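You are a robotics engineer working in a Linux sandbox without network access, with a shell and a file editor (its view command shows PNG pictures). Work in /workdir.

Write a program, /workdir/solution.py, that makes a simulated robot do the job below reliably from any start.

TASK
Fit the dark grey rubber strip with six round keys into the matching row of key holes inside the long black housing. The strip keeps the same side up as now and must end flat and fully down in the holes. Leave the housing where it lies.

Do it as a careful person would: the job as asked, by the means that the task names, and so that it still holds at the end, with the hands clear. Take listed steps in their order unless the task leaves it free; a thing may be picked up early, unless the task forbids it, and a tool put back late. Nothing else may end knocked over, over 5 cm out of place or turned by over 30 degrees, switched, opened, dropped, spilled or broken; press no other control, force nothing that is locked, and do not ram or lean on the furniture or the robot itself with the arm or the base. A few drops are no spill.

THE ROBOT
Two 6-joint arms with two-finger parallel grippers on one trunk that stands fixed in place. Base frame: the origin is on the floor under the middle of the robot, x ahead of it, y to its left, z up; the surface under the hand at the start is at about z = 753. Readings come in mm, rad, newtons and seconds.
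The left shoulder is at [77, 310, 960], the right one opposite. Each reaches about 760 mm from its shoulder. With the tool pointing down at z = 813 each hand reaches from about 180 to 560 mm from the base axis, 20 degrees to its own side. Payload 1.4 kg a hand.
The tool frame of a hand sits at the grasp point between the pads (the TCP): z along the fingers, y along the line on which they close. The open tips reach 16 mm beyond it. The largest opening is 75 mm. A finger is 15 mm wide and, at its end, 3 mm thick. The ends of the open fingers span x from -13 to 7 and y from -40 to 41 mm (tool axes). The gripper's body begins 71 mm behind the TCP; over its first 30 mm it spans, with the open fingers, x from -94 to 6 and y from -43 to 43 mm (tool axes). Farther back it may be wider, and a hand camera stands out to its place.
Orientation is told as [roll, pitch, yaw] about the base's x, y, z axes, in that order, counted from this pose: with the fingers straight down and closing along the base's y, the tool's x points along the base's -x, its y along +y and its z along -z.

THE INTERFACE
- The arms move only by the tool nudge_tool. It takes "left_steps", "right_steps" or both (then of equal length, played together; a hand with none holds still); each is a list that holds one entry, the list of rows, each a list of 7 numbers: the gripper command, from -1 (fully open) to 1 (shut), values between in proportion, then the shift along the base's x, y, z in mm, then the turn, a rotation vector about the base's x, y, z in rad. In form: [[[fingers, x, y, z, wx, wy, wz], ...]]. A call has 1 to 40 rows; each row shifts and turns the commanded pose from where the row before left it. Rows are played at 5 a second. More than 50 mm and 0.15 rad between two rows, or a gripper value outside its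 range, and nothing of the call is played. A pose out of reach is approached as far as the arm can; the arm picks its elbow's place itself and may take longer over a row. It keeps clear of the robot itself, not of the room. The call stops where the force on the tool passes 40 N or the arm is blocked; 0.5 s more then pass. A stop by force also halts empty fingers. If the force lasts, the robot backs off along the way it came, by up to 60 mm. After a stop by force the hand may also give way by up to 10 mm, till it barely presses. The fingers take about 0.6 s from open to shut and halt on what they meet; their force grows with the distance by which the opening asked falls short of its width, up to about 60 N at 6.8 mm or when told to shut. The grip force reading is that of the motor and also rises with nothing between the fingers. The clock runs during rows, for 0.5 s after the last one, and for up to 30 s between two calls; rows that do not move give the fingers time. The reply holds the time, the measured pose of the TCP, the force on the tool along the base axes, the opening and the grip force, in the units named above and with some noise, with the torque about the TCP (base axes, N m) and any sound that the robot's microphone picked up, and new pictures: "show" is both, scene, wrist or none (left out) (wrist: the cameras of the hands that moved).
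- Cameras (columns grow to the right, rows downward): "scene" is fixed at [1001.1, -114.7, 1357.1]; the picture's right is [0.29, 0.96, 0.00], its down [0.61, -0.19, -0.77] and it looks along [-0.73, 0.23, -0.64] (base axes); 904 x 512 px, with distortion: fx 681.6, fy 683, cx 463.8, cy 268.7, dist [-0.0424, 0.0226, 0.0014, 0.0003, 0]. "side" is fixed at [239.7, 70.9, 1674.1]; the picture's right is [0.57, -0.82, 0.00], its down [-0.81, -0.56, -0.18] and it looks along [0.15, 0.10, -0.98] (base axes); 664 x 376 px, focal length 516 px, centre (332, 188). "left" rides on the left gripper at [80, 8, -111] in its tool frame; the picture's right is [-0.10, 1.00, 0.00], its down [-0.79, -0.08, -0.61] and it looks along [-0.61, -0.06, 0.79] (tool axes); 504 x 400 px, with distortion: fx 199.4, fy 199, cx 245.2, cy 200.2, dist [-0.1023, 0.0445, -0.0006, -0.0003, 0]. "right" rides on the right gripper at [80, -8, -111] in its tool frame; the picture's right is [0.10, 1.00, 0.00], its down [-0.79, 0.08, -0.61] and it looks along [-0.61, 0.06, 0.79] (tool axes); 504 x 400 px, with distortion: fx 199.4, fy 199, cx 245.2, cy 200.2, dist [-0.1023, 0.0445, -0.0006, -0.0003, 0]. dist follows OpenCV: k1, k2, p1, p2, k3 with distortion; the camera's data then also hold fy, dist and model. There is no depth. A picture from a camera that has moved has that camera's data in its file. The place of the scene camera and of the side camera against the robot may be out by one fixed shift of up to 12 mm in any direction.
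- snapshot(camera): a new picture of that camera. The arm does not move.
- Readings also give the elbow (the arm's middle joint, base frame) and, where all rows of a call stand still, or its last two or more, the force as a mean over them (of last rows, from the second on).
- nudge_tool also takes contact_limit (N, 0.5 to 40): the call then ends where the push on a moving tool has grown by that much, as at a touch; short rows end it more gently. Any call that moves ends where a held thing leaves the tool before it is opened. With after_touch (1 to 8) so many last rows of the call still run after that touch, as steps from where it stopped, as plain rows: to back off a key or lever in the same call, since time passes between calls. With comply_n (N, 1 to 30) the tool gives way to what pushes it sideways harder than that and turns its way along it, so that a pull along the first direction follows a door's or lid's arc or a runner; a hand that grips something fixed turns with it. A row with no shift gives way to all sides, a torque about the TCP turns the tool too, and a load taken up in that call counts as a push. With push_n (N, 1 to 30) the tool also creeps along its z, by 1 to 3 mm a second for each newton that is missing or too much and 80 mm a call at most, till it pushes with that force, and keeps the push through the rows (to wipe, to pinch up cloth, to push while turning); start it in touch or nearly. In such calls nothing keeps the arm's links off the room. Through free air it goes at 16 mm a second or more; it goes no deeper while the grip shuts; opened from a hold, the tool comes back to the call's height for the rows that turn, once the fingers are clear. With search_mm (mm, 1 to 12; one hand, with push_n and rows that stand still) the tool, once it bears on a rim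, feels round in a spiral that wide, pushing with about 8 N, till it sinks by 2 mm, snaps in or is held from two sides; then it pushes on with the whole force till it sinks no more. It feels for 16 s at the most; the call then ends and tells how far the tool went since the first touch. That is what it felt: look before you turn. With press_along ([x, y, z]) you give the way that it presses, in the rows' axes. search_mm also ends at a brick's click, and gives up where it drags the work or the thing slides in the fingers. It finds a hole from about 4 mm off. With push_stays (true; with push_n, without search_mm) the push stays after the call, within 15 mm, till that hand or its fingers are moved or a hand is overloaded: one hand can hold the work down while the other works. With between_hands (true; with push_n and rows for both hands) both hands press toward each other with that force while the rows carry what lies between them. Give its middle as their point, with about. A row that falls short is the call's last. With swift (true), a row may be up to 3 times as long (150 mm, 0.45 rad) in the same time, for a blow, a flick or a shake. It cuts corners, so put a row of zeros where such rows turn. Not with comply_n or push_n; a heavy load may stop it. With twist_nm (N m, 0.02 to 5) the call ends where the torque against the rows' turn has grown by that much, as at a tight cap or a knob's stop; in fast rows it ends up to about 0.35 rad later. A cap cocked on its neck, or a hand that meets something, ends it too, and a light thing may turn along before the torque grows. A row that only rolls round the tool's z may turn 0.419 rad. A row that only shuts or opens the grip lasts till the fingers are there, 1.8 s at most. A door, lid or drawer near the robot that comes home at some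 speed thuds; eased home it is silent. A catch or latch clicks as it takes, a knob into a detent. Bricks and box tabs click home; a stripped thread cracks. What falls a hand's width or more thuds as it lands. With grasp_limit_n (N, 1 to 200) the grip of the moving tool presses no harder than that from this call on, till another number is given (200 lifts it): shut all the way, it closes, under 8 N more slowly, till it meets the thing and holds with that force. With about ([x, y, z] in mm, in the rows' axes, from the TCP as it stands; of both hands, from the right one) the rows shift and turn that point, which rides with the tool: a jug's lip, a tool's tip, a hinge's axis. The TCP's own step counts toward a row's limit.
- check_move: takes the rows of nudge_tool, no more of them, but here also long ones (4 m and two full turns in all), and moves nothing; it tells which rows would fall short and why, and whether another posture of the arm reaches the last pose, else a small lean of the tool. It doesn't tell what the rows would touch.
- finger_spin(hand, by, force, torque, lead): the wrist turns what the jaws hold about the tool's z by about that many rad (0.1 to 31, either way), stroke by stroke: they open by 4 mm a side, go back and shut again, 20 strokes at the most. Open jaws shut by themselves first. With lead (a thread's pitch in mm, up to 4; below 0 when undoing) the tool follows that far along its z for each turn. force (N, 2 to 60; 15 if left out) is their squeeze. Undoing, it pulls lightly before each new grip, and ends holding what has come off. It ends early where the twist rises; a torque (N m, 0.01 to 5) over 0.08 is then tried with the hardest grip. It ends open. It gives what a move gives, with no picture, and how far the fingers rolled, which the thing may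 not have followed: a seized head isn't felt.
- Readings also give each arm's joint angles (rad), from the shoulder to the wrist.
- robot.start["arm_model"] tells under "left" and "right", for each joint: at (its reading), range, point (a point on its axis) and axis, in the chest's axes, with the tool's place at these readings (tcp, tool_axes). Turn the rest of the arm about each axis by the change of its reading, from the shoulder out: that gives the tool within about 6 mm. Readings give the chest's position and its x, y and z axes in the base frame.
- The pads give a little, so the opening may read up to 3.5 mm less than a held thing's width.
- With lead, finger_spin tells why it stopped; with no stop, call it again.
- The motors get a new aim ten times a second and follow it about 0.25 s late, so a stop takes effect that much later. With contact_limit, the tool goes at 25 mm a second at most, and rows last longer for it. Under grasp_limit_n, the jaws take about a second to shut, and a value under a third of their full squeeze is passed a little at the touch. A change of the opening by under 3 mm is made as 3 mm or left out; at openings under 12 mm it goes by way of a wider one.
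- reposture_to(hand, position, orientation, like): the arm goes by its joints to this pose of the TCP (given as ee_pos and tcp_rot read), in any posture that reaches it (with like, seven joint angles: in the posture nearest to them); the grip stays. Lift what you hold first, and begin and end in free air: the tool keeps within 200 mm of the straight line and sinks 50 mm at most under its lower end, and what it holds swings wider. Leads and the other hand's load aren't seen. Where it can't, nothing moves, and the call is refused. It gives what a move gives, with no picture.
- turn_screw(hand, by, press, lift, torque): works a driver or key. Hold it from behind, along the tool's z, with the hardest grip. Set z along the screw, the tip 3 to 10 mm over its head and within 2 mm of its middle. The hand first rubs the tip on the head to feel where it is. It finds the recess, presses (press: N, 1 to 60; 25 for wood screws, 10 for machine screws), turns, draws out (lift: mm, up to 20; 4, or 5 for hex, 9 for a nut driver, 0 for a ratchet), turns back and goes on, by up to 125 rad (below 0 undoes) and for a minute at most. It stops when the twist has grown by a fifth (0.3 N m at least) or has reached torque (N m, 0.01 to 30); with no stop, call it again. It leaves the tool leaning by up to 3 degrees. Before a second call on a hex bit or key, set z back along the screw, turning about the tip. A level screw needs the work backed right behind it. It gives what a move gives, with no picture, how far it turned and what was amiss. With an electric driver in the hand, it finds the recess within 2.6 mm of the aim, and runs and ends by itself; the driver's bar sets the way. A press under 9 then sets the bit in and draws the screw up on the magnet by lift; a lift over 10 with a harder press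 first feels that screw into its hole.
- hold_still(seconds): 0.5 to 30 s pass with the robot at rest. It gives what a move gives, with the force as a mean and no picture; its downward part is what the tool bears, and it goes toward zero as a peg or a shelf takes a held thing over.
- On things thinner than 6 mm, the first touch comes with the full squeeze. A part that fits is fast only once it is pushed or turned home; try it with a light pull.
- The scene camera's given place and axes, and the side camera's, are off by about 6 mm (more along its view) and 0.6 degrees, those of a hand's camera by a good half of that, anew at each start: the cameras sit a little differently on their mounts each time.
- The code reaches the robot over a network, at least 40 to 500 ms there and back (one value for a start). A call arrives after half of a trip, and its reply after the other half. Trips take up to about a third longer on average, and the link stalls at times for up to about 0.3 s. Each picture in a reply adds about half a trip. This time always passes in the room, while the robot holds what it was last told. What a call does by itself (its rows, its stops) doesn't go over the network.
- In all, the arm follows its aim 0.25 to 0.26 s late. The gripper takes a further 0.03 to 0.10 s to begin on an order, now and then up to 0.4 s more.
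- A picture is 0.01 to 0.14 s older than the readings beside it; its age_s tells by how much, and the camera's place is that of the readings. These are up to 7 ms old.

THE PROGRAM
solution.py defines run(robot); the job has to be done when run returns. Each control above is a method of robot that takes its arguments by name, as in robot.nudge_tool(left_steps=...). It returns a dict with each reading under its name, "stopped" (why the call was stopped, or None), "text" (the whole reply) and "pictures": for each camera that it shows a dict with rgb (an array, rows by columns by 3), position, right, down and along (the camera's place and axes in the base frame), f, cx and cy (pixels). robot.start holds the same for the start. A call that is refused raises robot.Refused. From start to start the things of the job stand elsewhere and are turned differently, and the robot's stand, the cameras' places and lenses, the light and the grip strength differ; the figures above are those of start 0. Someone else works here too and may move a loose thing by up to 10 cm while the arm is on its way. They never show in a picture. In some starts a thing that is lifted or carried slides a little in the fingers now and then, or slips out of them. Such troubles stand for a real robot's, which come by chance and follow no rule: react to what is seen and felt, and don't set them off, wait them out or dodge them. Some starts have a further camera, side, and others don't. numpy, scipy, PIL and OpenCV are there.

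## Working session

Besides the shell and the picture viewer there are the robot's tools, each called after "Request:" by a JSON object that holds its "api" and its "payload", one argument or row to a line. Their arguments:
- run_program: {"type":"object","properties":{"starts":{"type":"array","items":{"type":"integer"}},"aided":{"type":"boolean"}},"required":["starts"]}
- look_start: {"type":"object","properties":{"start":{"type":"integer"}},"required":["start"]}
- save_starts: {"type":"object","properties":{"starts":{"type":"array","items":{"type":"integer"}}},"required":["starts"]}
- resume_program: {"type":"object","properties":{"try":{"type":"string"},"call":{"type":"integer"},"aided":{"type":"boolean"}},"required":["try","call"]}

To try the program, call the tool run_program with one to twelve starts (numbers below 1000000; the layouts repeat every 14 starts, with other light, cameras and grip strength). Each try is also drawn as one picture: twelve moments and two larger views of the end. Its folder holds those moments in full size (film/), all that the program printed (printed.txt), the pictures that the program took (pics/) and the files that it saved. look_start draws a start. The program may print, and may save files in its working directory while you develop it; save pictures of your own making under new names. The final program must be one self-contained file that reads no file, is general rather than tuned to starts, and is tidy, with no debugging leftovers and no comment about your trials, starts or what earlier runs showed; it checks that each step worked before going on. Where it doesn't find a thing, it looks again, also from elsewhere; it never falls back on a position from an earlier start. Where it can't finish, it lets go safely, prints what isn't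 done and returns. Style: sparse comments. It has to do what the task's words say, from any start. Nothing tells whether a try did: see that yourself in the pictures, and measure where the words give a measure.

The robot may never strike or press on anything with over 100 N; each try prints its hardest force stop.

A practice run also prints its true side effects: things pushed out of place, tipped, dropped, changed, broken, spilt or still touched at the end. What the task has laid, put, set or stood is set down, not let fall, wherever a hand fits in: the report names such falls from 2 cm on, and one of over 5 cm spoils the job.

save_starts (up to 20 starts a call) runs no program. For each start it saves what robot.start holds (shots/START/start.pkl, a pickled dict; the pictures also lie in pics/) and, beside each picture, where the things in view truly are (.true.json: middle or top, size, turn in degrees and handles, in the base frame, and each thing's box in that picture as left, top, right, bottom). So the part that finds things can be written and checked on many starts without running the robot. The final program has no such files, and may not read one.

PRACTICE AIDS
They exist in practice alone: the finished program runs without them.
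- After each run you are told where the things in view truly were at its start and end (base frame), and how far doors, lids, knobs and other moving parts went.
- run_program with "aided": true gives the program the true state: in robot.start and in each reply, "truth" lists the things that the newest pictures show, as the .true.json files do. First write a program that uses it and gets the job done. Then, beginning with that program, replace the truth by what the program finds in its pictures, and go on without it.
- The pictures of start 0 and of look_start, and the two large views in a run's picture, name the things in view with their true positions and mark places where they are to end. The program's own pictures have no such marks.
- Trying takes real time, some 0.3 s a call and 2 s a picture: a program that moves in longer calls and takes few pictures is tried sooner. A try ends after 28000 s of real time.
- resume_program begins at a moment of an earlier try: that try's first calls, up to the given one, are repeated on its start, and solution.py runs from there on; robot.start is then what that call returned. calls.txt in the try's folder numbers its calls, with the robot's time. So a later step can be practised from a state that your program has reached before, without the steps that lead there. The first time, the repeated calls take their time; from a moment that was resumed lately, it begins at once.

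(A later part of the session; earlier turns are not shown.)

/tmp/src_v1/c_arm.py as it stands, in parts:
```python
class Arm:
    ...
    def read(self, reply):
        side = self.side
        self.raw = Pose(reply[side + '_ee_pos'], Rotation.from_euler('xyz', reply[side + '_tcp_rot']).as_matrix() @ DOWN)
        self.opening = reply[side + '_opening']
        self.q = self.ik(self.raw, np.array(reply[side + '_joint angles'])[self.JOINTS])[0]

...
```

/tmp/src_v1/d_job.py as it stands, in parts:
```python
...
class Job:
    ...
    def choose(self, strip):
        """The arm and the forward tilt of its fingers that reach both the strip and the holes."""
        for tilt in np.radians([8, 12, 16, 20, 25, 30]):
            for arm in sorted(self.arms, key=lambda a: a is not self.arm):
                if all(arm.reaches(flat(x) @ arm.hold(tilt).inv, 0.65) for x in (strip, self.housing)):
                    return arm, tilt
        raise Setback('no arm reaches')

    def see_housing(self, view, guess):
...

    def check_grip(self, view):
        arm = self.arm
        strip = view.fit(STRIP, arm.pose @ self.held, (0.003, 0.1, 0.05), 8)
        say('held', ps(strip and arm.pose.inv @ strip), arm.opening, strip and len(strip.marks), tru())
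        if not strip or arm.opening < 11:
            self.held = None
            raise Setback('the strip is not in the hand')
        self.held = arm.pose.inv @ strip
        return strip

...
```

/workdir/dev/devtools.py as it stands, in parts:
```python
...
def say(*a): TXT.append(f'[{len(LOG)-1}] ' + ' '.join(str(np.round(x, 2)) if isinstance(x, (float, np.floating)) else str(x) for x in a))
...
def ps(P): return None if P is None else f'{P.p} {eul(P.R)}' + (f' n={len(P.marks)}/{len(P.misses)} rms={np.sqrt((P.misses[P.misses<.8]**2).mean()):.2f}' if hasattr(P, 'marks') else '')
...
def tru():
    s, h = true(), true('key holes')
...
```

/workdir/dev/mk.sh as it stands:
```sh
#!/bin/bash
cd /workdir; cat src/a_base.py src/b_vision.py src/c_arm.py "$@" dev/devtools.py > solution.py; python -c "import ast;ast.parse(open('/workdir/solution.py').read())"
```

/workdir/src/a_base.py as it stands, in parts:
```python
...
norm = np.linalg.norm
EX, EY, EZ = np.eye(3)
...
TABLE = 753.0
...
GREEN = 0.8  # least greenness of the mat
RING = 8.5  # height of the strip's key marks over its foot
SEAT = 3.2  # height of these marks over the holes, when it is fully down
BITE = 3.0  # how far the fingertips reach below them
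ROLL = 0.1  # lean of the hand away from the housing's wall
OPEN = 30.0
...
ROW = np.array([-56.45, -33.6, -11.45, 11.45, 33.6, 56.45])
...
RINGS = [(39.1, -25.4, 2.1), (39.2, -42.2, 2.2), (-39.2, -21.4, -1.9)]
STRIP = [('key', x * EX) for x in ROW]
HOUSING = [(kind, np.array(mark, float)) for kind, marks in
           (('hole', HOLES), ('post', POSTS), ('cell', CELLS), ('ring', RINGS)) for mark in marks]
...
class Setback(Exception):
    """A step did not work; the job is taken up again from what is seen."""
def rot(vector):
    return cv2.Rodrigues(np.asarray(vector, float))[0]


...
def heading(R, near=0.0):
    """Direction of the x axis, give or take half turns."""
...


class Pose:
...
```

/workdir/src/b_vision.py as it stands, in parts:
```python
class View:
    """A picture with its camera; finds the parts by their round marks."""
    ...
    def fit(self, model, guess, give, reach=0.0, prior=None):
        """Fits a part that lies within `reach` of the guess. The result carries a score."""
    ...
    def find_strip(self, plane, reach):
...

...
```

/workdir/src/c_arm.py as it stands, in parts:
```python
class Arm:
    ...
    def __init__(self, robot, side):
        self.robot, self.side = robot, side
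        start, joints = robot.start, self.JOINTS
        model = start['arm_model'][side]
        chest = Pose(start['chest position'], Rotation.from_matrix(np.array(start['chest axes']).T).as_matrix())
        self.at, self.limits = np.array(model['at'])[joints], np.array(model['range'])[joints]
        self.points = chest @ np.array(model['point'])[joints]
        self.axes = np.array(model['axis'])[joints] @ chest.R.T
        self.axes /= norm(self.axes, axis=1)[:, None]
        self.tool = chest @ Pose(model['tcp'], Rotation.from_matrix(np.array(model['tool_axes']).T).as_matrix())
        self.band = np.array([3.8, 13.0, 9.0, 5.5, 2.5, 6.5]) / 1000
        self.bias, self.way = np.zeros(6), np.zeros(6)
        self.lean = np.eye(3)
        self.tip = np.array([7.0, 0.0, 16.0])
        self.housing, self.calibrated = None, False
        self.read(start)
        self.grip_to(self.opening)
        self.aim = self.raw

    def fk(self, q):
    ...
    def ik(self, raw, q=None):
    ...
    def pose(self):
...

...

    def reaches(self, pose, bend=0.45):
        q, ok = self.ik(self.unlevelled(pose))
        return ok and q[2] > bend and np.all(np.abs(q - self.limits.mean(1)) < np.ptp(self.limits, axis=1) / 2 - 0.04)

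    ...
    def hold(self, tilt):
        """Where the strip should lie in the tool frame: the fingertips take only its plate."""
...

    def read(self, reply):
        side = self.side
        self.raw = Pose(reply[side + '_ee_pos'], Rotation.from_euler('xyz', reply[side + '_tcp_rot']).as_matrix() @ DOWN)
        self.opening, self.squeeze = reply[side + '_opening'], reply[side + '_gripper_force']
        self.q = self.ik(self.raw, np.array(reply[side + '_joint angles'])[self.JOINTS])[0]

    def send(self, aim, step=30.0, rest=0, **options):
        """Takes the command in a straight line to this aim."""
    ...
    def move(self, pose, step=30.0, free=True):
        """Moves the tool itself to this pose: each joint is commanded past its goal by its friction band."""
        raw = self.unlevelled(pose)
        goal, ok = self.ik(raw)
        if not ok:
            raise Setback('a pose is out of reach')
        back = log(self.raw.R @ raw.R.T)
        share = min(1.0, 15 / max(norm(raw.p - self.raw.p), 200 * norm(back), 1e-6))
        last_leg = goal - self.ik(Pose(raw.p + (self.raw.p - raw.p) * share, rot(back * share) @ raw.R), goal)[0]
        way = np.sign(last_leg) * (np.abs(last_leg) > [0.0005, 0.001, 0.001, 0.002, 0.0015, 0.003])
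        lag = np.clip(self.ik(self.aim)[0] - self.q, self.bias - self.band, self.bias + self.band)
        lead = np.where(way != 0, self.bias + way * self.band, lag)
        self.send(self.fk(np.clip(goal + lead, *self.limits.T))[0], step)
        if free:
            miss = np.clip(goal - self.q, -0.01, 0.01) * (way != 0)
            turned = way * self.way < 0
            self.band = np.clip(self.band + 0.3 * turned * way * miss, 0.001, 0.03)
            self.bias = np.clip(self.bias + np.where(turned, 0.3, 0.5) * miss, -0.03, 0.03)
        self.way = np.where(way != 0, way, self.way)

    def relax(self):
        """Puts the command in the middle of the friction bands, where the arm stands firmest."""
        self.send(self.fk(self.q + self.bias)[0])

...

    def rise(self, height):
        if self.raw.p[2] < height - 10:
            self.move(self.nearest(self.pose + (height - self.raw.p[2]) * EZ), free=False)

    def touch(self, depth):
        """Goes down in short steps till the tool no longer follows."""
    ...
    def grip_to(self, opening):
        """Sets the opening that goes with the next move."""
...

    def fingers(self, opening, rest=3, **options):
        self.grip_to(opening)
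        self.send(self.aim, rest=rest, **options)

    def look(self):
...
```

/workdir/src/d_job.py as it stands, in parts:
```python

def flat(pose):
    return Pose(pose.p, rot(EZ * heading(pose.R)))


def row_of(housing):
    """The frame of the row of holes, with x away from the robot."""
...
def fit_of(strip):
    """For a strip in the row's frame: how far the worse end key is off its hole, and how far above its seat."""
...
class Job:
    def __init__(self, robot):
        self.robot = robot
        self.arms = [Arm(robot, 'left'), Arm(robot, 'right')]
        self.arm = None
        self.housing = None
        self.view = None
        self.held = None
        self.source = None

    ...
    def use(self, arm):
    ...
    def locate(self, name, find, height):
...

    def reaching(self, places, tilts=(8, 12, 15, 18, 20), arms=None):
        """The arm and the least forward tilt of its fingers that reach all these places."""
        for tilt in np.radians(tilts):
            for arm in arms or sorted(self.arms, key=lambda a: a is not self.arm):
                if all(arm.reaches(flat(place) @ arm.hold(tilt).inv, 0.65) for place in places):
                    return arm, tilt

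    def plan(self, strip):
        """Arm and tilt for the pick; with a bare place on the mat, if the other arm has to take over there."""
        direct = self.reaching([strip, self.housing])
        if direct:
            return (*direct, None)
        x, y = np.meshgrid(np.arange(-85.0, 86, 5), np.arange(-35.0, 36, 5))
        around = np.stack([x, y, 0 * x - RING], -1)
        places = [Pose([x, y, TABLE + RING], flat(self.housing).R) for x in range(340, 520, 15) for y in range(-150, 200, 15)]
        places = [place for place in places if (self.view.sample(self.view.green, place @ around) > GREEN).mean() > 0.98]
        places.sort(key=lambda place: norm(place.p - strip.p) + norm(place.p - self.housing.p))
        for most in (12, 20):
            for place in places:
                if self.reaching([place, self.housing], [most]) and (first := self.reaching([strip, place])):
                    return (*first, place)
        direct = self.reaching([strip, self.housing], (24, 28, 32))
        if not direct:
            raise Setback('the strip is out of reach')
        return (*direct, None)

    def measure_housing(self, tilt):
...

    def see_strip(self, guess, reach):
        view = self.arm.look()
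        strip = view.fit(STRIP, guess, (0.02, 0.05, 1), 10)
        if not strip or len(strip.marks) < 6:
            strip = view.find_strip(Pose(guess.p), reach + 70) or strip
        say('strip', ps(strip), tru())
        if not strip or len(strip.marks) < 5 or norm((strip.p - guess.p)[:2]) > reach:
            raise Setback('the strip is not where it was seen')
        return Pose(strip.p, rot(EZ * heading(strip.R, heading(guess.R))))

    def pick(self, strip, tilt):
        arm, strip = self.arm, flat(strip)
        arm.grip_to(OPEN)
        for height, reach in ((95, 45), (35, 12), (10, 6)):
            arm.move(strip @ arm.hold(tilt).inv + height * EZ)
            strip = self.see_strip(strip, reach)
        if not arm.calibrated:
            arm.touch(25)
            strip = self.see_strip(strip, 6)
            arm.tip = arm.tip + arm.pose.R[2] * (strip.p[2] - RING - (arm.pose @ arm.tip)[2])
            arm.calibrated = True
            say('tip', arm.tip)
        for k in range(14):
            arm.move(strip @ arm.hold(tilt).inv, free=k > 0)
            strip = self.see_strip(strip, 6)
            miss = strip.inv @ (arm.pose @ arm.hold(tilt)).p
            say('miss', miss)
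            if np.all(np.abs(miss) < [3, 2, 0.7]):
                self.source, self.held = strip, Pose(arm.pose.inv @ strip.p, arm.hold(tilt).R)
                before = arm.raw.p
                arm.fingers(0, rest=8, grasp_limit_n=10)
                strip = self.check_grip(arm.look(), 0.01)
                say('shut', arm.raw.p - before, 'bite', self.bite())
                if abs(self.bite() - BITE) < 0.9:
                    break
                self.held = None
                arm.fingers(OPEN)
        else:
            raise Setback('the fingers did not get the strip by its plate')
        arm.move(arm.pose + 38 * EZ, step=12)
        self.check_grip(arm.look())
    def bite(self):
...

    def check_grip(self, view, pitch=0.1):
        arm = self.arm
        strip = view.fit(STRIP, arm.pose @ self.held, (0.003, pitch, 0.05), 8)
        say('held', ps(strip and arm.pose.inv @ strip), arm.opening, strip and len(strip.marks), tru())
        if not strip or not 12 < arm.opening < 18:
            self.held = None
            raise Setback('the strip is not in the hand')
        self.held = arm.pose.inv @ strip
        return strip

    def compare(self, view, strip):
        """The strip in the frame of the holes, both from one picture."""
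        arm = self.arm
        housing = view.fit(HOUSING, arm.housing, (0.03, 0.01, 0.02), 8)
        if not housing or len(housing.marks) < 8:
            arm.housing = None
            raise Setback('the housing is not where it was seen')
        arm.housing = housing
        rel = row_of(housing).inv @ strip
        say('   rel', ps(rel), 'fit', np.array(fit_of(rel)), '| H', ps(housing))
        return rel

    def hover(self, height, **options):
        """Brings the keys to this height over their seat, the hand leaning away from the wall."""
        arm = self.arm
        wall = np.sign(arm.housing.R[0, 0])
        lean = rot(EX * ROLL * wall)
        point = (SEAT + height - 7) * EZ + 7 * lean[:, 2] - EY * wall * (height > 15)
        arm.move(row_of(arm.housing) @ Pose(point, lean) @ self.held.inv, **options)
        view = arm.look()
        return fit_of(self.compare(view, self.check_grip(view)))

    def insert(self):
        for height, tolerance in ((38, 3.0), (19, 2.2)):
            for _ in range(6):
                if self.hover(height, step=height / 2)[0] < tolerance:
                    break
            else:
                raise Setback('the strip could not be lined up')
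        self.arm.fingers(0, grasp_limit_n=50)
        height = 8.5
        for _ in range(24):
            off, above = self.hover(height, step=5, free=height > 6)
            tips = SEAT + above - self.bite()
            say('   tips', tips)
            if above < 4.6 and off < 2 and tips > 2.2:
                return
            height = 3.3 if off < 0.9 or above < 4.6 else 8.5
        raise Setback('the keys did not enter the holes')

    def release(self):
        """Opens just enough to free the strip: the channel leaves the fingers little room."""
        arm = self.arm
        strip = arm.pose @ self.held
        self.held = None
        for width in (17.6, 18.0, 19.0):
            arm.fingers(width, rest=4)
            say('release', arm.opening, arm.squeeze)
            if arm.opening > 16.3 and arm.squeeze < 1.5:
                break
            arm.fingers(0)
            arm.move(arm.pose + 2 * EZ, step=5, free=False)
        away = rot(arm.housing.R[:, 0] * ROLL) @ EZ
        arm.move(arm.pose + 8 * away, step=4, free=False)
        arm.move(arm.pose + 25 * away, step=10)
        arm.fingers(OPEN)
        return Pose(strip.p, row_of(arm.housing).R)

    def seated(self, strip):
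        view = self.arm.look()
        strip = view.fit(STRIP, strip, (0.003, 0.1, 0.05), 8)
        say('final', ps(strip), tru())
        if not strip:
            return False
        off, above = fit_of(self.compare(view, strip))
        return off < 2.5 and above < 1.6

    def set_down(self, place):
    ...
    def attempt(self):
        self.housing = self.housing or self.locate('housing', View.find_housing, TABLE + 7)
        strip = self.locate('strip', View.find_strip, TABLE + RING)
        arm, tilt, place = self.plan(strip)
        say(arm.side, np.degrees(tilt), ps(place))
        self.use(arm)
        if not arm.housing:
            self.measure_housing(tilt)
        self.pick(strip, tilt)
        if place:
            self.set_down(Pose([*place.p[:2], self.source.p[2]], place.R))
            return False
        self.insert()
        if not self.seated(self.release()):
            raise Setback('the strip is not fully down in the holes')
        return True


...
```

```bash
cd /workdir; python - <<'E'
p='src/a_base.py'; s=open(p).read()
s=s.replace("RING = 8.5  # height of the strip's key marks over its foot","TOP = 9.0  # height of the strip")
s=s.replace("SEAT = 3.2  # height of these marks over the holes, when it is fully down","SEAT = 2.2  # height of its top over the housing's floor, when it is fully down")
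s=s.replace("BITE = 3.0  # how far the fingertips reach below them","BITE = 3.0  # how far the fingertips reach below its top")
s=s.replace("STRIP = [('key', x * EX) for x in ROW]\n","UNEVEN = np.array([0.2, -0.03, -0.17, -0.17, -0.03, 0.2])  # the keys' shift toward one end of the strip\nSTRIP = [('key', x * EX) for x in ROW]\n")
open(p,'w').write(s)

p='src/c_arm.py'; s=open(p).read()
i=s.index("    def relax("); j=s.index("    def rise(")
s=s[:i]+s[j:]
s=s.replace('''        self.grip_to(opening)
        self.send(self.aim, rest=rest, **options)
''','''        """Works the fingers, the command eased toward the middle of the friction bands so that the arm stays put."""
        before = self.raw.p  # dev
        self.grip_to(opening)
        self.send(self.fk(0.4 * self.ik(self.aim)[0] + 0.6 * (self.q + self.bias))[0], rest=rest, **options)
        say('fingers', opening, self.opening, self.raw.p - before)
''')
s=s.replace("self.opening, self.squeeze = reply[side + '_opening'], reply[side + '_gripper_force']","self.opening = reply[side + '_opening']")
s=s.replace("def reaches(self, pose, bend=0.45):","def reaches(self, pose, bend=0.6):")
s=s.replace("self.housing, self.calibrated = None, False","self.housing = self.calibrated_tilt = None")
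s=s.replace("        self.way = np.where(way != 0, way, self.way)\n","        self.way = np.where(way != 0, way, self.way)\n        if norm(raw.p - self.raw.p) > -1: say('      mv', self.raw.p - raw.p, 'bend', self.q[2], self.bias * 1000, self.band * 1000)\n")
open(p,'w').write(s)

p='src/d_job.py'; s=open(p).read()
s=s.replace('RING','TOP')
s=s.replace("        self.view = None\n","        self.view = None\n        self.keys = STRIP\n")
s=s.replace("tilts=(8, 12, 15, 18, 20), arms=None):","tilts=(8, 11, 14, 17), bend=0.9):").replace("for arm in arms or sorted(","for arm in sorted(").replace("arm.hold(tilt).inv, 0.65)","arm.hold(tilt).inv, bend)")
s=s.replace("for most in (12, 20):","for most in (11, 20):").replace("(first := self.reaching([strip, place]))","(first := self.reaching([strip, place], (8, 11, 14, 17, 20), 0.8))").replace("(24, 28, 32))","(20, 24, 28, 32), 0.7)")
i=s.index("    def see_strip("); j=s.index("        for k in range(14):")
s=s[:i]+'''    def see_strip(self, guess, reach):
        view = self.arm.look()
        strip = view.fit(self.keys, guess, (0.02, 0.05, 1), 10)
        if not strip or len(strip.marks) < 6:
            found = view.find_strip(Pose(guess.p), reach + 70)
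            strip = found and view.fit(self.keys, flat(found, guess), (0.02, 0.05, 1)) or strip
        say('strip', ps(strip), tru())
        if not strip or len(strip.marks) < 5 or norm((strip.p - guess.p)[:2]) > reach:
            raise Setback('the strip is not where it was seen')
        self.slope = strip.R[2, 0]
        return flat(strip, guess)

    def pick(self, strip, tilt):
        arm, strip = self.arm, flat(strip)
        arm.grip_to(OPEN)
        self.keys, slope = STRIP, 0.0
        for height, reach in ((95, 45), (45, 12)):
            arm.move(strip @ arm.hold(tilt).inv + height * EZ)
            strip = self.see_strip(strip, reach)
            slope += self.slope
        # The uneven keys make a flat strip seem to slope, which tells which way round it lies.
        self.keys = [('key', x * EX) for x in ROW + np.sign(slope) * UNEVEN]
        say('slope', np.degrees(slope))
        arm.move(strip @ arm.hold(tilt).inv + 8 * EZ)
        strip = self.see_strip(strip, 8)
        if arm.calibrated_tilt != tilt:
            arm.touch(25)
            strip = self.see_strip(strip, 6)
            arm.tip = arm.tip + arm.pose.R[2] * (strip.p[2] - TOP - (arm.pose @ arm.tip)[2])
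            arm.calibrated_tilt = tilt
            say('tip', arm.tip)
'''+s[j:]
s=s.replace('''def flat(pose):
    return Pose(pose.p, rot(EZ * heading(pose.R)))''','''def flat(pose, like=Pose([0, 0, 0])):
    return Pose(pose.p, rot(EZ * heading(pose.R, heading(like.R) if like.R[0, 0] >= 0 else np.arctan2(like.R[1, 0], like.R[0, 0]))))''')
s=s.replace("strip = self.check_grip(arm.look(), 0.01)","strip = self.check_grip(arm.look())").replace("def check_grip(self, view, pitch=0.1):","def check_grip(self, view):").replace("view.fit(STRIP, arm.pose @ self.held, (0.003, pitch, 0.05), 8)","view.fit(self.keys, arm.pose @ self.held, (0.003, 0.1, 0.05), 8)")
s=s.replace("                before = arm.raw.p\n","").replace("say('shut', arm.raw.p - before, 'bite', self.bite())","say('bite', self.bite())")
s=s.replace("strip = view.fit(STRIP, strip, (0.003, 0.1, 0.05), 8)","strip = view.fit(self.keys, strip, (0.003, 0.1, 0.05), 8)")
i=s.index("        height = 8.5\n"); j=s.index("    def seated(")
s=s[:i]+'''        height = 8.5
        for _ in range(30):
            off, above = self.hover(height, step=5)
            tips = SEAT + above - self.bite()
            say('   tips', tips)
            if above < 4.8 and off < 2 and tips > 2.0:
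                return
            height = 3.7 if off < (1.0 if above > 6.2 else 1.5) or above < 4.8 else 8.5
        raise Setback('the keys did not enter the holes')

    def release(self):
        """Opens just enough to free the strip, and makes sure that the fingers are not wedged in the channel."""
        arm = self.arm
        strip = Pose((arm.pose @ self.held).p, row_of(arm.housing).R)
        away = rot(arm.housing.R[:, 0] * ROLL) @ EZ
        self.held = None
        for width in (17.6, 17.6, 18.0, 18.0):
            arm.fingers(width, rest=4)
            low, housing = arm.pose, self.see_housing(arm.look())
            for _ in range(3):
                arm.move(arm.pose + 4 * away, step=4)
                if arm.pose.p[2] > low.p[2] + 3:
                    break
            lifted = self.see_housing(arm.look()).p[2] - housing.p[2]
            say('release', arm.opening, 'rose', arm.pose.p - low.p, 'lifted', lifted, tru())
            if lifted < 0.6 * (arm.pose.p[2] - low.p[2]):
                break
            arm.move(low, step=4, free=False)
            arm.fingers(0)
            arm.move(low + 2.5 * away, step=4)
        else:
            raise Setback('the fingers stick in the housing')
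        arm.move(arm.pose + 25 * away, step=10)
        arm.fingers(OPEN)
        return strip

'''+s[j:]
i=s.index("    def compare("); j=s.index("    def hover(")
s=s[:i]+'''    def see_housing(self, view):
        arm = self.arm
        arm.housing = view.fit(HOUSING, arm.housing, (0.03, 0.01, 0.02), 8)
        if not arm.housing or len(arm.housing.marks) < 8:
            arm.housing = None
            raise Setback('the housing is not where it was seen')
        return arm.housing

    def compare(self, view, strip):
        """The strip in the frame of the holes, both from one picture."""
        rel = row_of(self.see_housing(view)).inv @ strip
        say('   rel', ps(rel), 'fit', np.array(fit_of(rel)), '| H', ps(self.arm.housing))
        return rel

'''+s[j:]
i=s.index("        strip = self.locate('strip'"); j=s.index("        self.pick(strip, tilt)")
s=s[:i]+'''        while True:
            strip = self.locate('strip', View.find_strip, TABLE + TOP)
            arm, tilt, place = self.plan(strip)
            say('PLAN', arm.side, np.degrees(tilt), ps(place))
            self.use(arm)
            if arm.housing:
                break
            self.measure_housing(tilt)
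'''+s[j:]
s=s.replace("TABLE + 7)","TABLE + TOP)")
open(p,'w').write(s)
E
dev/mk.sh src/d_job.py
```

```text
(no output)
```

Request:
{"api": "run_program", "payload": {
  "starts": [0,3,5,10],
  "aided": true
}}

```text
start 0: the program ran to its end; ended at 108 s after 85 calls; force stops 0; side effects: none; picture: runs/023_start0/film.png
truly, at the start (base frame, mm): silicone key strip middle [497.0, 40.0, 757.0], turned 34.0 degrees; key holes top [507.0, -85.0, 755.0], turned -15.0 degrees; lot card middle [416.0, -250.0, 761.0], turned -90.0 degrees; panel housing middle [501.0, -105.0, 768.0], turned -15.0 degrees; key strip tray middle [540.0, -250.0, 771.0], turned -92.0 degrees; circuit board middle [464.0, -407.0, 793.0], turned -135.0 degrees; circuit board middle [479.0, -399.0, 766.0], turned -105.0 degrees; circuit board middle [466.0, -426.0, 783.0], turned -93.0 degrees; circuit board middle [511.0, -396.0, 765.0], turned -149.0 degrees; circuit board middle [523.0, -404.0, 784.0], turned -115.0 degrees; circuit board middle [546.0, -401.0, 772.0], turned 94.0 degrees; circuit board middle [493.0, -449.0, 774.0], turned -126.0 degrees; inspection stamp middle [450.0, 185.0, 792.0], turned 0.0 degrees; circuit board middle [599.0, -396.0, 771.0], turned -84.0 degrees; circuit board middle [528.0, -469.0, 774.0], turned -139.0 degrees; circuit board middle [551.0, -475.0, 776.0], turned -115.0 degrees
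truly, at the end (base frame, mm): silicone key strip middle [505.0, -84.0, 760.0], turned -15.0 degrees; key holes top [505.0, -85.0, 755.0], turned -15.0 degrees; circuit board middle [464.0, -407.0, 793.0], turned -135.0 degrees; circuit board middle [466.0, -426.0, 783.0], turned -93.0 degrees; lot card middle [416.0, -250.0, 761.0], turned -90.0 degrees; circuit board middle [479.0, -399.0, 766.0], turned -105.0 degrees; circuit board middle [493.0, -449.0, 774.0], turned -126.0 degrees; circuit board middle [511.0, -396.0, 765.0], turned -149.0 degrees; circuit board middle [523.0, -404.0, 784.0], turned -115.0 degrees; circuit board middle [528.0, -469.0, 774.0], turned -139.0 degrees; inspection stamp middle [450.0, 185.0, 792.0], turned 0.0 degrees; circuit board middle [546.0, -401.0, 772.0], turned 94.0 degrees; circuit board middle [551.0, -475.0, 776.0], turned -115.0 degrees; key strip tray middle [540.0, -250.0, 771.0], turned -92.0 degrees; circuit board middle [578.0, -476.0, 777.0], turned -142.0 degrees; circuit board middle [599.0, -396.0, 771.0], turned -84.0 degrees
truly, parts that move: tester lid turns from 0 (shut) to 100 (open) degrees: -0 at the start, -0 to -0 on the way, -0 at the end
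The strip is seated.

start 3: the program ran to its end; ended at 105 s after 73 calls; force stops 0; side effects: none; picture: runs/023_start3/film.png
truly, at the start (base frame, mm): silicone key strip middle [449.0, 76.0, 757.0], turned -167.0 degrees; key holes top [441.0, -61.0, 755.0], turned -171.0 degrees; inspection stamp middle [400.0, 185.0, 792.0], turned 0.0 degrees; ink pad middle [535.0, 192.0, 761.0], turned -90.0 degrees; panel housing middle [437.0, -40.0, 768.0], turned -171.0 degrees; lot card middle [366.0, -250.0, 761.0], turned -90.0 degrees; key strip tray middle [490.0, -250.0, 771.0], turned -92.0 degrees; tester mains plug middle [695.0, 238.0, 819.0], turned 0.0 degrees; circuit board middle [414.0, -407.0, 793.0], turned -135.0 degrees; circuit board middle [430.0, -399.0, 766.0], turned -105.0 degrees; circuit board middle [461.0, -396.0, 765.0], turned -149.0 degrees; circuit board middle [416.0, -426.0, 783.0], turned -93.0 degrees; circuit board middle [473.0, -404.0, 784.0], turned -115.0 degrees; circuit board middle [496.0, -401.0, 772.0], turned 94.0 degrees; green tested bin middle [700.0, 20.0, 783.0], turned -91.0 degrees; circuit board middle [443.0, -449.0, 774.0], turned -126.0 degrees
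truly, at the end (base frame, mm): silicone key strip middle [440.0, -63.0, 760.0], turned -170.0 degrees; key holes top [441.0, -63.0, 755.0], turned -170.0 degrees; circuit board middle [414.0, -407.0, 793.0], turned -135.0 degrees; circuit board middle [416.0, -426.0, 783.0], turned -93.0 degrees; circuit board middle [430.0, -399.0, 766.0], turned -105.0 degrees; circuit board middle [443.0, -449.0, 774.0], turned -126.0 degrees; lot card middle [366.0, -250.0, 761.0], turned -90.0 degrees; circuit board middle [461.0, -396.0, 765.0], turned -149.0 degrees; circuit board middle [473.0, -404.0, 784.0], turned -115.0 degrees; circuit board middle [452.0, -473.0, 776.0], turned -39.0 degrees; circuit board middle [478.0, -469.0, 774.0], turned -139.0 degrees; circuit board middle [496.0, -401.0, 772.0], turned 94.0 degrees; inspection stamp middle [400.0, 185.0, 792.0], turned 0.0 degrees; circuit board middle [501.0, -475.0, 776.0], turned -115.0 degrees; circuit board middle [528.0, -476.0, 777.0], turned -142.0 degrees; key strip tray middle [490.0, -250.0, 771.0], turned -92.0 degrees
The strip is seated.

start 5: the program ran to its end; ended at 236 s after 198 calls; force stops 0; side effects: none; picture: runs/023_start5/film.png
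truly, at the start (base frame, mm): silicone key strip middle [428.0, 99.0, 757.0], turned 132.0 degrees; key holes top [499.0, -22.0, 755.0], turned 2.0 degrees; inspection stamp middle [450.0, 185.0, 792.0], turned 0.0 degrees; ink pad middle [585.0, 192.0, 761.0], turned -90.0 degrees; lot card middle [416.0, -250.0, 761.0], turned -90.0 degrees; panel housing middle [500.0, -43.0, 768.0], turned 2.0 degrees; key strip tray middle [540.0, -250.0, 771.0], turned -92.0 degrees; circuit board middle [464.0, -407.0, 793.0], turned -135.0 degrees; tester mains plug middle [745.0, 238.0, 819.0], turned 0.0 degrees; circuit board middle [479.0, -399.0, 766.0], turned -105.0 degrees; circuit board middle [466.0, -426.0, 783.0], turned -93.0 degrees; circuit board middle [511.0, -396.0, 765.0], turned -149.0 degrees
truly, at the end (base frame, mm): silicone key strip middle [492.0, 11.0, 758.0], turned -179.0 degrees; key holes top [497.0, -6.0, 758.0], turned -2.0 degrees; circuit board middle [464.0, -407.0, 793.0], turned -135.0 degrees; circuit board middle [466.0, -426.0, 783.0], turned -93.0 degrees; lot card middle [416.0, -250.0, 761.0], turned -90.0 degrees; circuit board middle [479.0, -399.0, 766.0], turned -105.0 degrees; circuit board middle [493.0, -449.0, 774.0], turned -126.0 degrees; circuit board middle [511.0, -396.0, 765.0], turned -149.0 degrees; circuit board middle [523.0, -404.0, 784.0], turned -115.0 degrees; circuit board middle [528.0, -469.0, 774.0], turned -139.0 degrees; circuit board middle [546.0, -401.0, 772.0], turned 94.0 degrees; inspection stamp middle [450.0, 185.0, 792.0], turned 0.0 degrees; circuit board middle [551.0, -475.0, 776.0], turned -115.0 degrees; key strip tray middle [540.0, -250.0, 771.0], turned -92.0 degrees; circuit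 board middle [578.0, -476.0, 777.0], turned -142.0 degrees; circuit board middle [599.0, -396.0, 771.0], turned -84.0 degrees
Not done: the strip is not where it was seen.

start 10: the program ran to its end; ended at 311 s after 203 calls; force stops 0; side effects: keys on the floor; keys was dropped, not set down; picture: runs/023_start10/film.png
truly, at the start (base frame, mm): silicone key strip middle [473.0, 105.0, 757.0], turned -121.0 degrees; key holes top [487.0, 2.0, 755.0], turned 6.0 degrees; inspection stamp middle [450.0, 235.0, 792.0], turned 0.0 degrees; lot card middle [416.0, -200.0, 761.0], turned -90.0 degrees; panel housing middle [489.0, -19.0, 768.0], turned 6.0 degrees; ink pad middle [585.0, 242.0, 761.0], turned -90.0 degrees; key strip tray middle [540.0, -200.0, 771.0], turned -92.0 degrees; circuit board middle [464.0, -357.0, 793.0], turned -135.0 degrees; circuit board middle [479.0, -349.0, 766.0], turned -105.0 degrees; circuit board middle [511.0, -346.0, 765.0], turned -149.0 degrees; circuit board middle [466.0, -376.0, 783.0], turned -93.0 degrees; circuit board middle [523.0, -354.0, 784.0], turned -115.0 degrees; circuit board middle [546.0, -351.0, 772.0], turned 94.0 degrees; circuit board middle [493.0, -399.0, 774.0], turned -126.0 degrees; circuit board middle [599.0, -346.0, 771.0], turned -84.0 degrees; circuit board middle [528.0, -419.0, 774.0], turned -139.0 degrees
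truly, at the end (base frame, mm): silicone key strip middle [268.0, 121.0, 6.0], turned -7.0 degrees; key holes top [487.0, 2.0, 755.0], turned 6.0 degrees; circuit board middle [464.0, -357.0, 793.0], turned -135.0 degrees; circuit board middle [466.0, -376.0, 783.0], turned -93.0 degrees; circuit board middle [493.0, -399.0, 774.0], turned -126.0 degrees; circuit board middle [479.0, -349.0, 766.0], turned -105.0 degrees; circuit board middle [502.0, -423.0, 776.0], turned -39.0 degrees; inspection stamp middle [450.0, 235.0, 792.0], turned 0.0 degrees; circuit board middle [511.0, -346.0, 765.0], turned -149.0 degrees; circuit board middle [523.0, -354.0, 784.0], turned -115.0 degrees; lot card middle [416.0, -200.0, 761.0], turned -90.0 degrees; circuit board middle [528.0, -419.0, 774.0], turned -139.0 degrees; circuit board middle [551.0, -425.0, 776.0], turned -115.0 degrees; circuit board middle [546.0, -351.0, 772.0], turned 94.0 degrees; circuit board middle [578.0, -426.0, 777.0], turned -142.0 degrees; circuit board middle [599.0, -346.0, 771.0], turned -84.0 degrees
Not done: the strip was not found.
```

```bash
cd /workdir && ls && wc -l src/* && cat dev/mk.sh dev/lg.sh && cat src/a_base.py src/c_arm.py
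```

```text
dev
pics
runs
shots
solution.py
src
start0
   76 src/a_base.py
  139 src/b_vision.py
  156 src/c_arm.py
  302 src/d_job.py
  673 total
#!/bin/bash
cd /workdir; cat src/a_base.py src/b_vision.py src/c_arm.py "$@" dev/devtools.py > solution.py; python -c "import ast;ast.parse(open('/workdir/solution.py').read())"
#!/bin/bash
# compact log
sed -E 's/ +/ /g; s/\[ /[/g; s/\.0([],  ])/\1/g; s/ rms=[0-9.]+//g' /workdir/runs/$1/log.txt | cut -c1-${2:-200}
"""Fits the six-key rubber strip into the key holes of the black housing."""
import cv2
import numpy as np
from scipy import ndimage
from scipy.optimize import least_squares
from scipy.spatial import cKDTree
from scipy.spatial.transform import Rotation

norm = np.linalg.norm
EX, EY, EZ = np.eye(3)
DOWN = np.diag([-1.0, 1.0, -1.0])
TABLE = 753.0
HIGH = TABLE + 110  # the tool travels clear of everything from here up
GREEN = 0.8  # least greenness of the mat
TOP = 9.0  # height of the strip
SEAT = 2.2  # height of its top over the housing's floor, when it is fully down
BITE = 3.0  # how far the fingertips reach below its top
ROLL = 0.1  # lean of the hand away from the housing's wall
OPEN = 30.0

# The parts' round marks in mm: x along the row, y toward the housing's near wall, z up.
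ROW = np.array([-56.45, -33.6, -11.45, 11.45, 33.6, 56.45])
HOLES = [(x, 0, 0) for x in (-56.2, -33.6, -11.7, 11.2, 33.5, 56.7)]
POSTS = [(-69.5, 0.4, 5.2), (69.9, 0.3, 4.9), (-23.6, -7.6, 5.2), (-23.6, 6.9, 5.1), (23.5, -7.6, 5.2),
         (23.4, 6.9, 5.1), (-36.1, -34.3, 5.6), (1.3, -34.5, 5.5), (37.6, -34.4, 5.2), (-108.8, -35.4, 21.4),
         (-57.3, -35.3, 21.4), (108.4, -38.5, 19.1), (-110.9, 6.6, 18.2), (-80.6, 6.6, 20.3), (80, 4.5, 20)]
CELLS = [(x, y, 2.6) for x in (-26.55, -7.35, 9.3, 27.5) for y in (-30.15, -40.05)]
RINGS = [(39.1, -25.4, 2.1), (39.2, -42.2, 2.2), (-39.2, -21.4, -1.9)]
UNEVEN = np.array([0.2, -0.03, -0.17, -0.17, -0.03, 0.2])  # the keys' shift toward one end of the strip
STRIP = [('key', x * EX) for x in ROW]
HOUSING = [(kind, np.array(mark, float)) for kind, marks in
           (('hole', HOLES), ('post', POSTS), ('cell', CELLS), ('ring', RINGS)) for mark in marks]
# How each mark looks: half its patch, and nested discs as (radius, depth, shade).
LOOKS = {'key': (7.2, [(6.15, 0, -1), (4.6, 1.1, 0), (2.6, 0.1, 0.5)]),
         'hole': (8.0, [(5.55, 0, 0), (5.3, 2.0, 1)]),
         'post': (3.8, [(2.8, 0, 1), (1.0, 0, 0)]),
         'ring': (4.4, [(3.8, 0, 1), (2.4, 0, 0)]),
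         'cell': (6.0, [(6.7, 0, 1), (4.85, 0, 0), (4.2, 0, 1), (2.0, 0, 0)])}


class Setback(Exception):
    """A step did not work; the job is taken up again from what is seen."""


def rot(vector):
    return cv2.Rodrigues(np.asarray(vector, float))[0]


def log(R):
    return Rotation.from_matrix(R).as_rotvec()


def heading(R, near=0.0):
    """Direction of the x axis, give or take half turns."""
    return near + (np.arctan2(R[1, 0], R[0, 0]) - near + np.pi / 2) % np.pi - np.pi / 2


class Pose:
    def __init__(self, p, R=np.eye(3)):
        self.p, self.R = np.asarray(p, float), R

    def __matmul__(self, other):
        if isinstance(other, Pose):
            return Pose(self @ other.p, self.R @ other.R)
        return np.asarray(other, float) @ self.R.T + self.p

    def __add__(self, shift):
        return Pose(self.p + shift, self.R)

    @property
    def inv(self):
        return Pose(-self.p @ self.R, self.R.T)


HALF_TURN = Pose([0, 0, 0], rot(EZ * np.pi))


class Arm:
    """One arm. Its poses are levelled by the housing's floor, and its joints' friction is allowed for."""
    JOINTS = [0, 1, 3, 4, 5, 6]

    def __init__(self, robot, side):
        self.robot, self.side = robot, side
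        start, joints = robot.start, self.JOINTS
        model = start['arm_model'][side]
        chest = Pose(start['chest position'], Rotation.from_matrix(np.array(start['chest axes']).T).as_matrix())
        self.at, self.limits = np.array(model['at'])[joints], np.array(model['range'])[joints]
        self.points = chest @ np.array(model['point'])[joints]
        self.axes = np.array(model['axis'])[joints] @ chest.R.T
        self.axes /= norm(self.axes, axis=1)[:, None]
        self.tool = chest @ Pose(model['tcp'], Rotation.from_matrix(np.array(model['tool_axes']).T).as_matrix())
        self.band = np.array([3.8, 13.0, 9.0, 5.5, 2.5, 6.5]) / 1000
        self.bias, self.way = np.zeros(6), np.zeros(6)
        self.lean = np.eye(3)
        self.tip = np.array([7.0, 0.0, 16.0])
        self.housing = self.calibrated_tilt = None
        self.read(start)
        self.grip_to(self.opening)
        self.aim = self.raw

    def fk(self, q):
        link, axes, points = Pose([0, 0, 0]), [], []
        for axis, point, angle in zip(self.axes, self.points, q - self.at):
            axes.append(link.R @ axis)
            points.append(link @ point)
            turn = rot(axis * angle)
            link = link @ Pose(point - turn @ point, turn)
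        tool = link @ self.tool
        return tool, np.vstack([np.cross(axes, tool.p - points).T, np.transpose(axes)])

    def ik(self, raw, q=None):
        q = self.q if q is None else q
        weight = np.array([1, 1, 1, 200, 200, 200.0])
        for _ in range(30):
            tool, J = self.fk(q)
            miss = np.r_[raw.p - tool.p, log(raw.R @ tool.R.T)] * weight
            if norm(miss) < 0.01:
                break
            J = J * weight[:, None]
            step = J.T @ np.linalg.solve(J @ J.T + 10 * np.eye(6), miss)
            q = np.clip(q + step * min(1, 0.4 / np.abs(step).max()), *self.limits.T)
        return q, norm(miss) < 0.5

    def swing(self, p):
        away = p - self.points[0]
        return rot(EZ * np.arctan2(away[1], away[0]))

    def skew(self, p):
        return self.swing(p) @ self.lean @ self.swing(p).T

    def unlevelled(self, pose):
        return Pose(pose.p, self.skew(pose.p).T @ pose.R)

    @property
    def pose(self):
        return Pose(self.raw.p, self.skew(self.raw.p) @ self.raw.R)

    def level(self, flat):
        """Takes a pose that truly lies flat as the measure of the readings' lean; gives it corrected."""
        before, swing = self.pose, self.swing(self.raw.p)
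        self.lean = swing.T @ rot(np.cross(flat.R[:, 2], EZ)) @ swing @ self.lean
        return self.pose @ before.inv @ flat

    def reaches(self, pose, bend=0.6):
        q, ok = self.ik(self.unlevelled(pose))
        return ok and q[2] > bend and np.all(np.abs(q - self.limits.mean(1)) < np.ptp(self.limits, axis=1) / 2 - 0.04)

    def nearest(self, pose):
        """This pose, drawn toward the shoulder till it is within reach."""
        for _ in range(30):
            if self.reaches(pose):
                break
            pose = pose + self.swing(pose.p) @ (-8 * EX)
        return pose

    def hold(self, tilt):
        """Where the strip should lie in the tool frame: the fingertips take only its plate."""
        hand = rot(-EY * tilt) @ DOWN
        return Pose(np.array([-4, 0, -BITE]) - hand @ self.tip, hand).inv

    def read(self, reply):
        side = self.side
        self.raw = Pose(reply[side + '_ee_pos'], Rotation.from_euler('xyz', reply[side + '_tcp_rot']).as_matrix() @ DOWN)
        self.opening = reply[side + '_opening']
        self.q = self.ik(self.raw, np.array(reply[side + '_joint angles'])[self.JOINTS])[0]

    def send(self, aim, step=30.0, rest=0, **options):
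        """Takes the command in a straight line to this aim."""
        shift, turn = aim.p - self.aim.p, log(aim.R @ self.aim.R.T)
        n = int(max(1, np.ceil(norm(shift) / step), np.ceil(norm(turn) / min(0.13, step / 150))))
        grip = float(np.clip(self.grip, -1, 1))
        rows = [[grip, *map(float, shift / n), *map(float, turn / n)]] * n + [[grip] + [0.0] * 6] * rest
        for i in range(0, len(rows), 40):
            reply = self.robot.nudge_tool(**{self.side + '_steps': [rows[i:i + 40]]}, **options)
            self.read(reply)
            if reply['stopped'] or 'out of reach' in reply['text']:
                self.aim = self.raw
                raise Setback('the %s arm was stopped' % self.side)
        self.aim = aim
        return reply

    def move(self, pose, step=30.0, free=True):
        """Moves the tool itself to this pose: each joint is commanded past its goal by its friction band."""
        raw = self.unlevelled(pose)
        goal, ok = self.ik(raw)
        if not ok:
            raise Setback('a pose is out of reach')
        back = log(self.raw.R @ raw.R.T)
        share = min(1.0, 15 / max(norm(raw.p - self.raw.p), 200 * norm(back), 1e-6))
        last_leg = goal - self.ik(Pose(raw.p + (self.raw.p - raw.p) * share, rot(back * share) @ raw.R), goal)[0]
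        way = np.sign(last_leg) * (np.abs(last_leg) > [0.0005, 0.001, 0.001, 0.002, 0.0015, 0.003])
        lag = np.clip(self.ik(self.aim)[0] - self.q, self.bias - self.band, self.bias + self.band)
        lead = np.where(way != 0, self.bias + way * self.band, lag)
        self.send(self.fk(np.clip(goal + lead, *self.limits.T))[0], step)
        if free:
            miss = np.clip(goal - self.q, -0.01, 0.01) * (way != 0)
            turned = way * self.way < 0
            self.band = np.clip(self.band + 0.3 * turned * way * miss, 0.001, 0.03)
            self.bias = np.clip(self.bias + np.where(turned, 0.3, 0.5) * miss, -0.03, 0.03)
        self.way = np.where(way != 0, way, self.way)
        if norm(raw.p - self.raw.p) > -1: say('      mv', self.raw.p - raw.p, 'bend', self.q[2], self.bias * 1000, self.band * 1000)

    def rise(self, height):
        if self.raw.p[2] < height - 10:
            self.move(self.nearest(self.pose + (height - self.raw.p[2]) * EZ), free=False)

    def touch(self, depth):
        """Goes down in short steps till the tool no longer follows."""
        heights = [self.raw.p[2]]
        for _ in range(int(depth / 2) + 4):
            self.send(self.aim + -2 * EZ)
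            heights.append(self.raw.p[2])
            if len(heights) > 4 and heights[-5] - heights[-1] < 2.5 and heights[-3] - heights[-1] < 0.9:
                say('touch', np.diff(heights))
                return
        raise Setback('nothing was touched')

    def grip_to(self, opening):
        """Sets the opening that goes with the next move."""
        self.grip = 1 - opening / 37.5

    def fingers(self, opening, rest=3, **options):
        """Works the fingers, the command eased toward the middle of the friction bands so that the arm stays put."""
        before = self.raw.p  # dev
        self.grip_to(opening)
        self.send(self.fk(0.4 * self.ik(self.aim)[0] + 0.6 * (self.q + self.bias))[0], rest=rest, **options)
        say('fingers', opening, self.opening, self.raw.p - before)

    def look(self):
        picture = self.send(self.aim, show='wrist')['pictures'][self.side]
        return View(picture, self.pose @ self.raw.inv)
```

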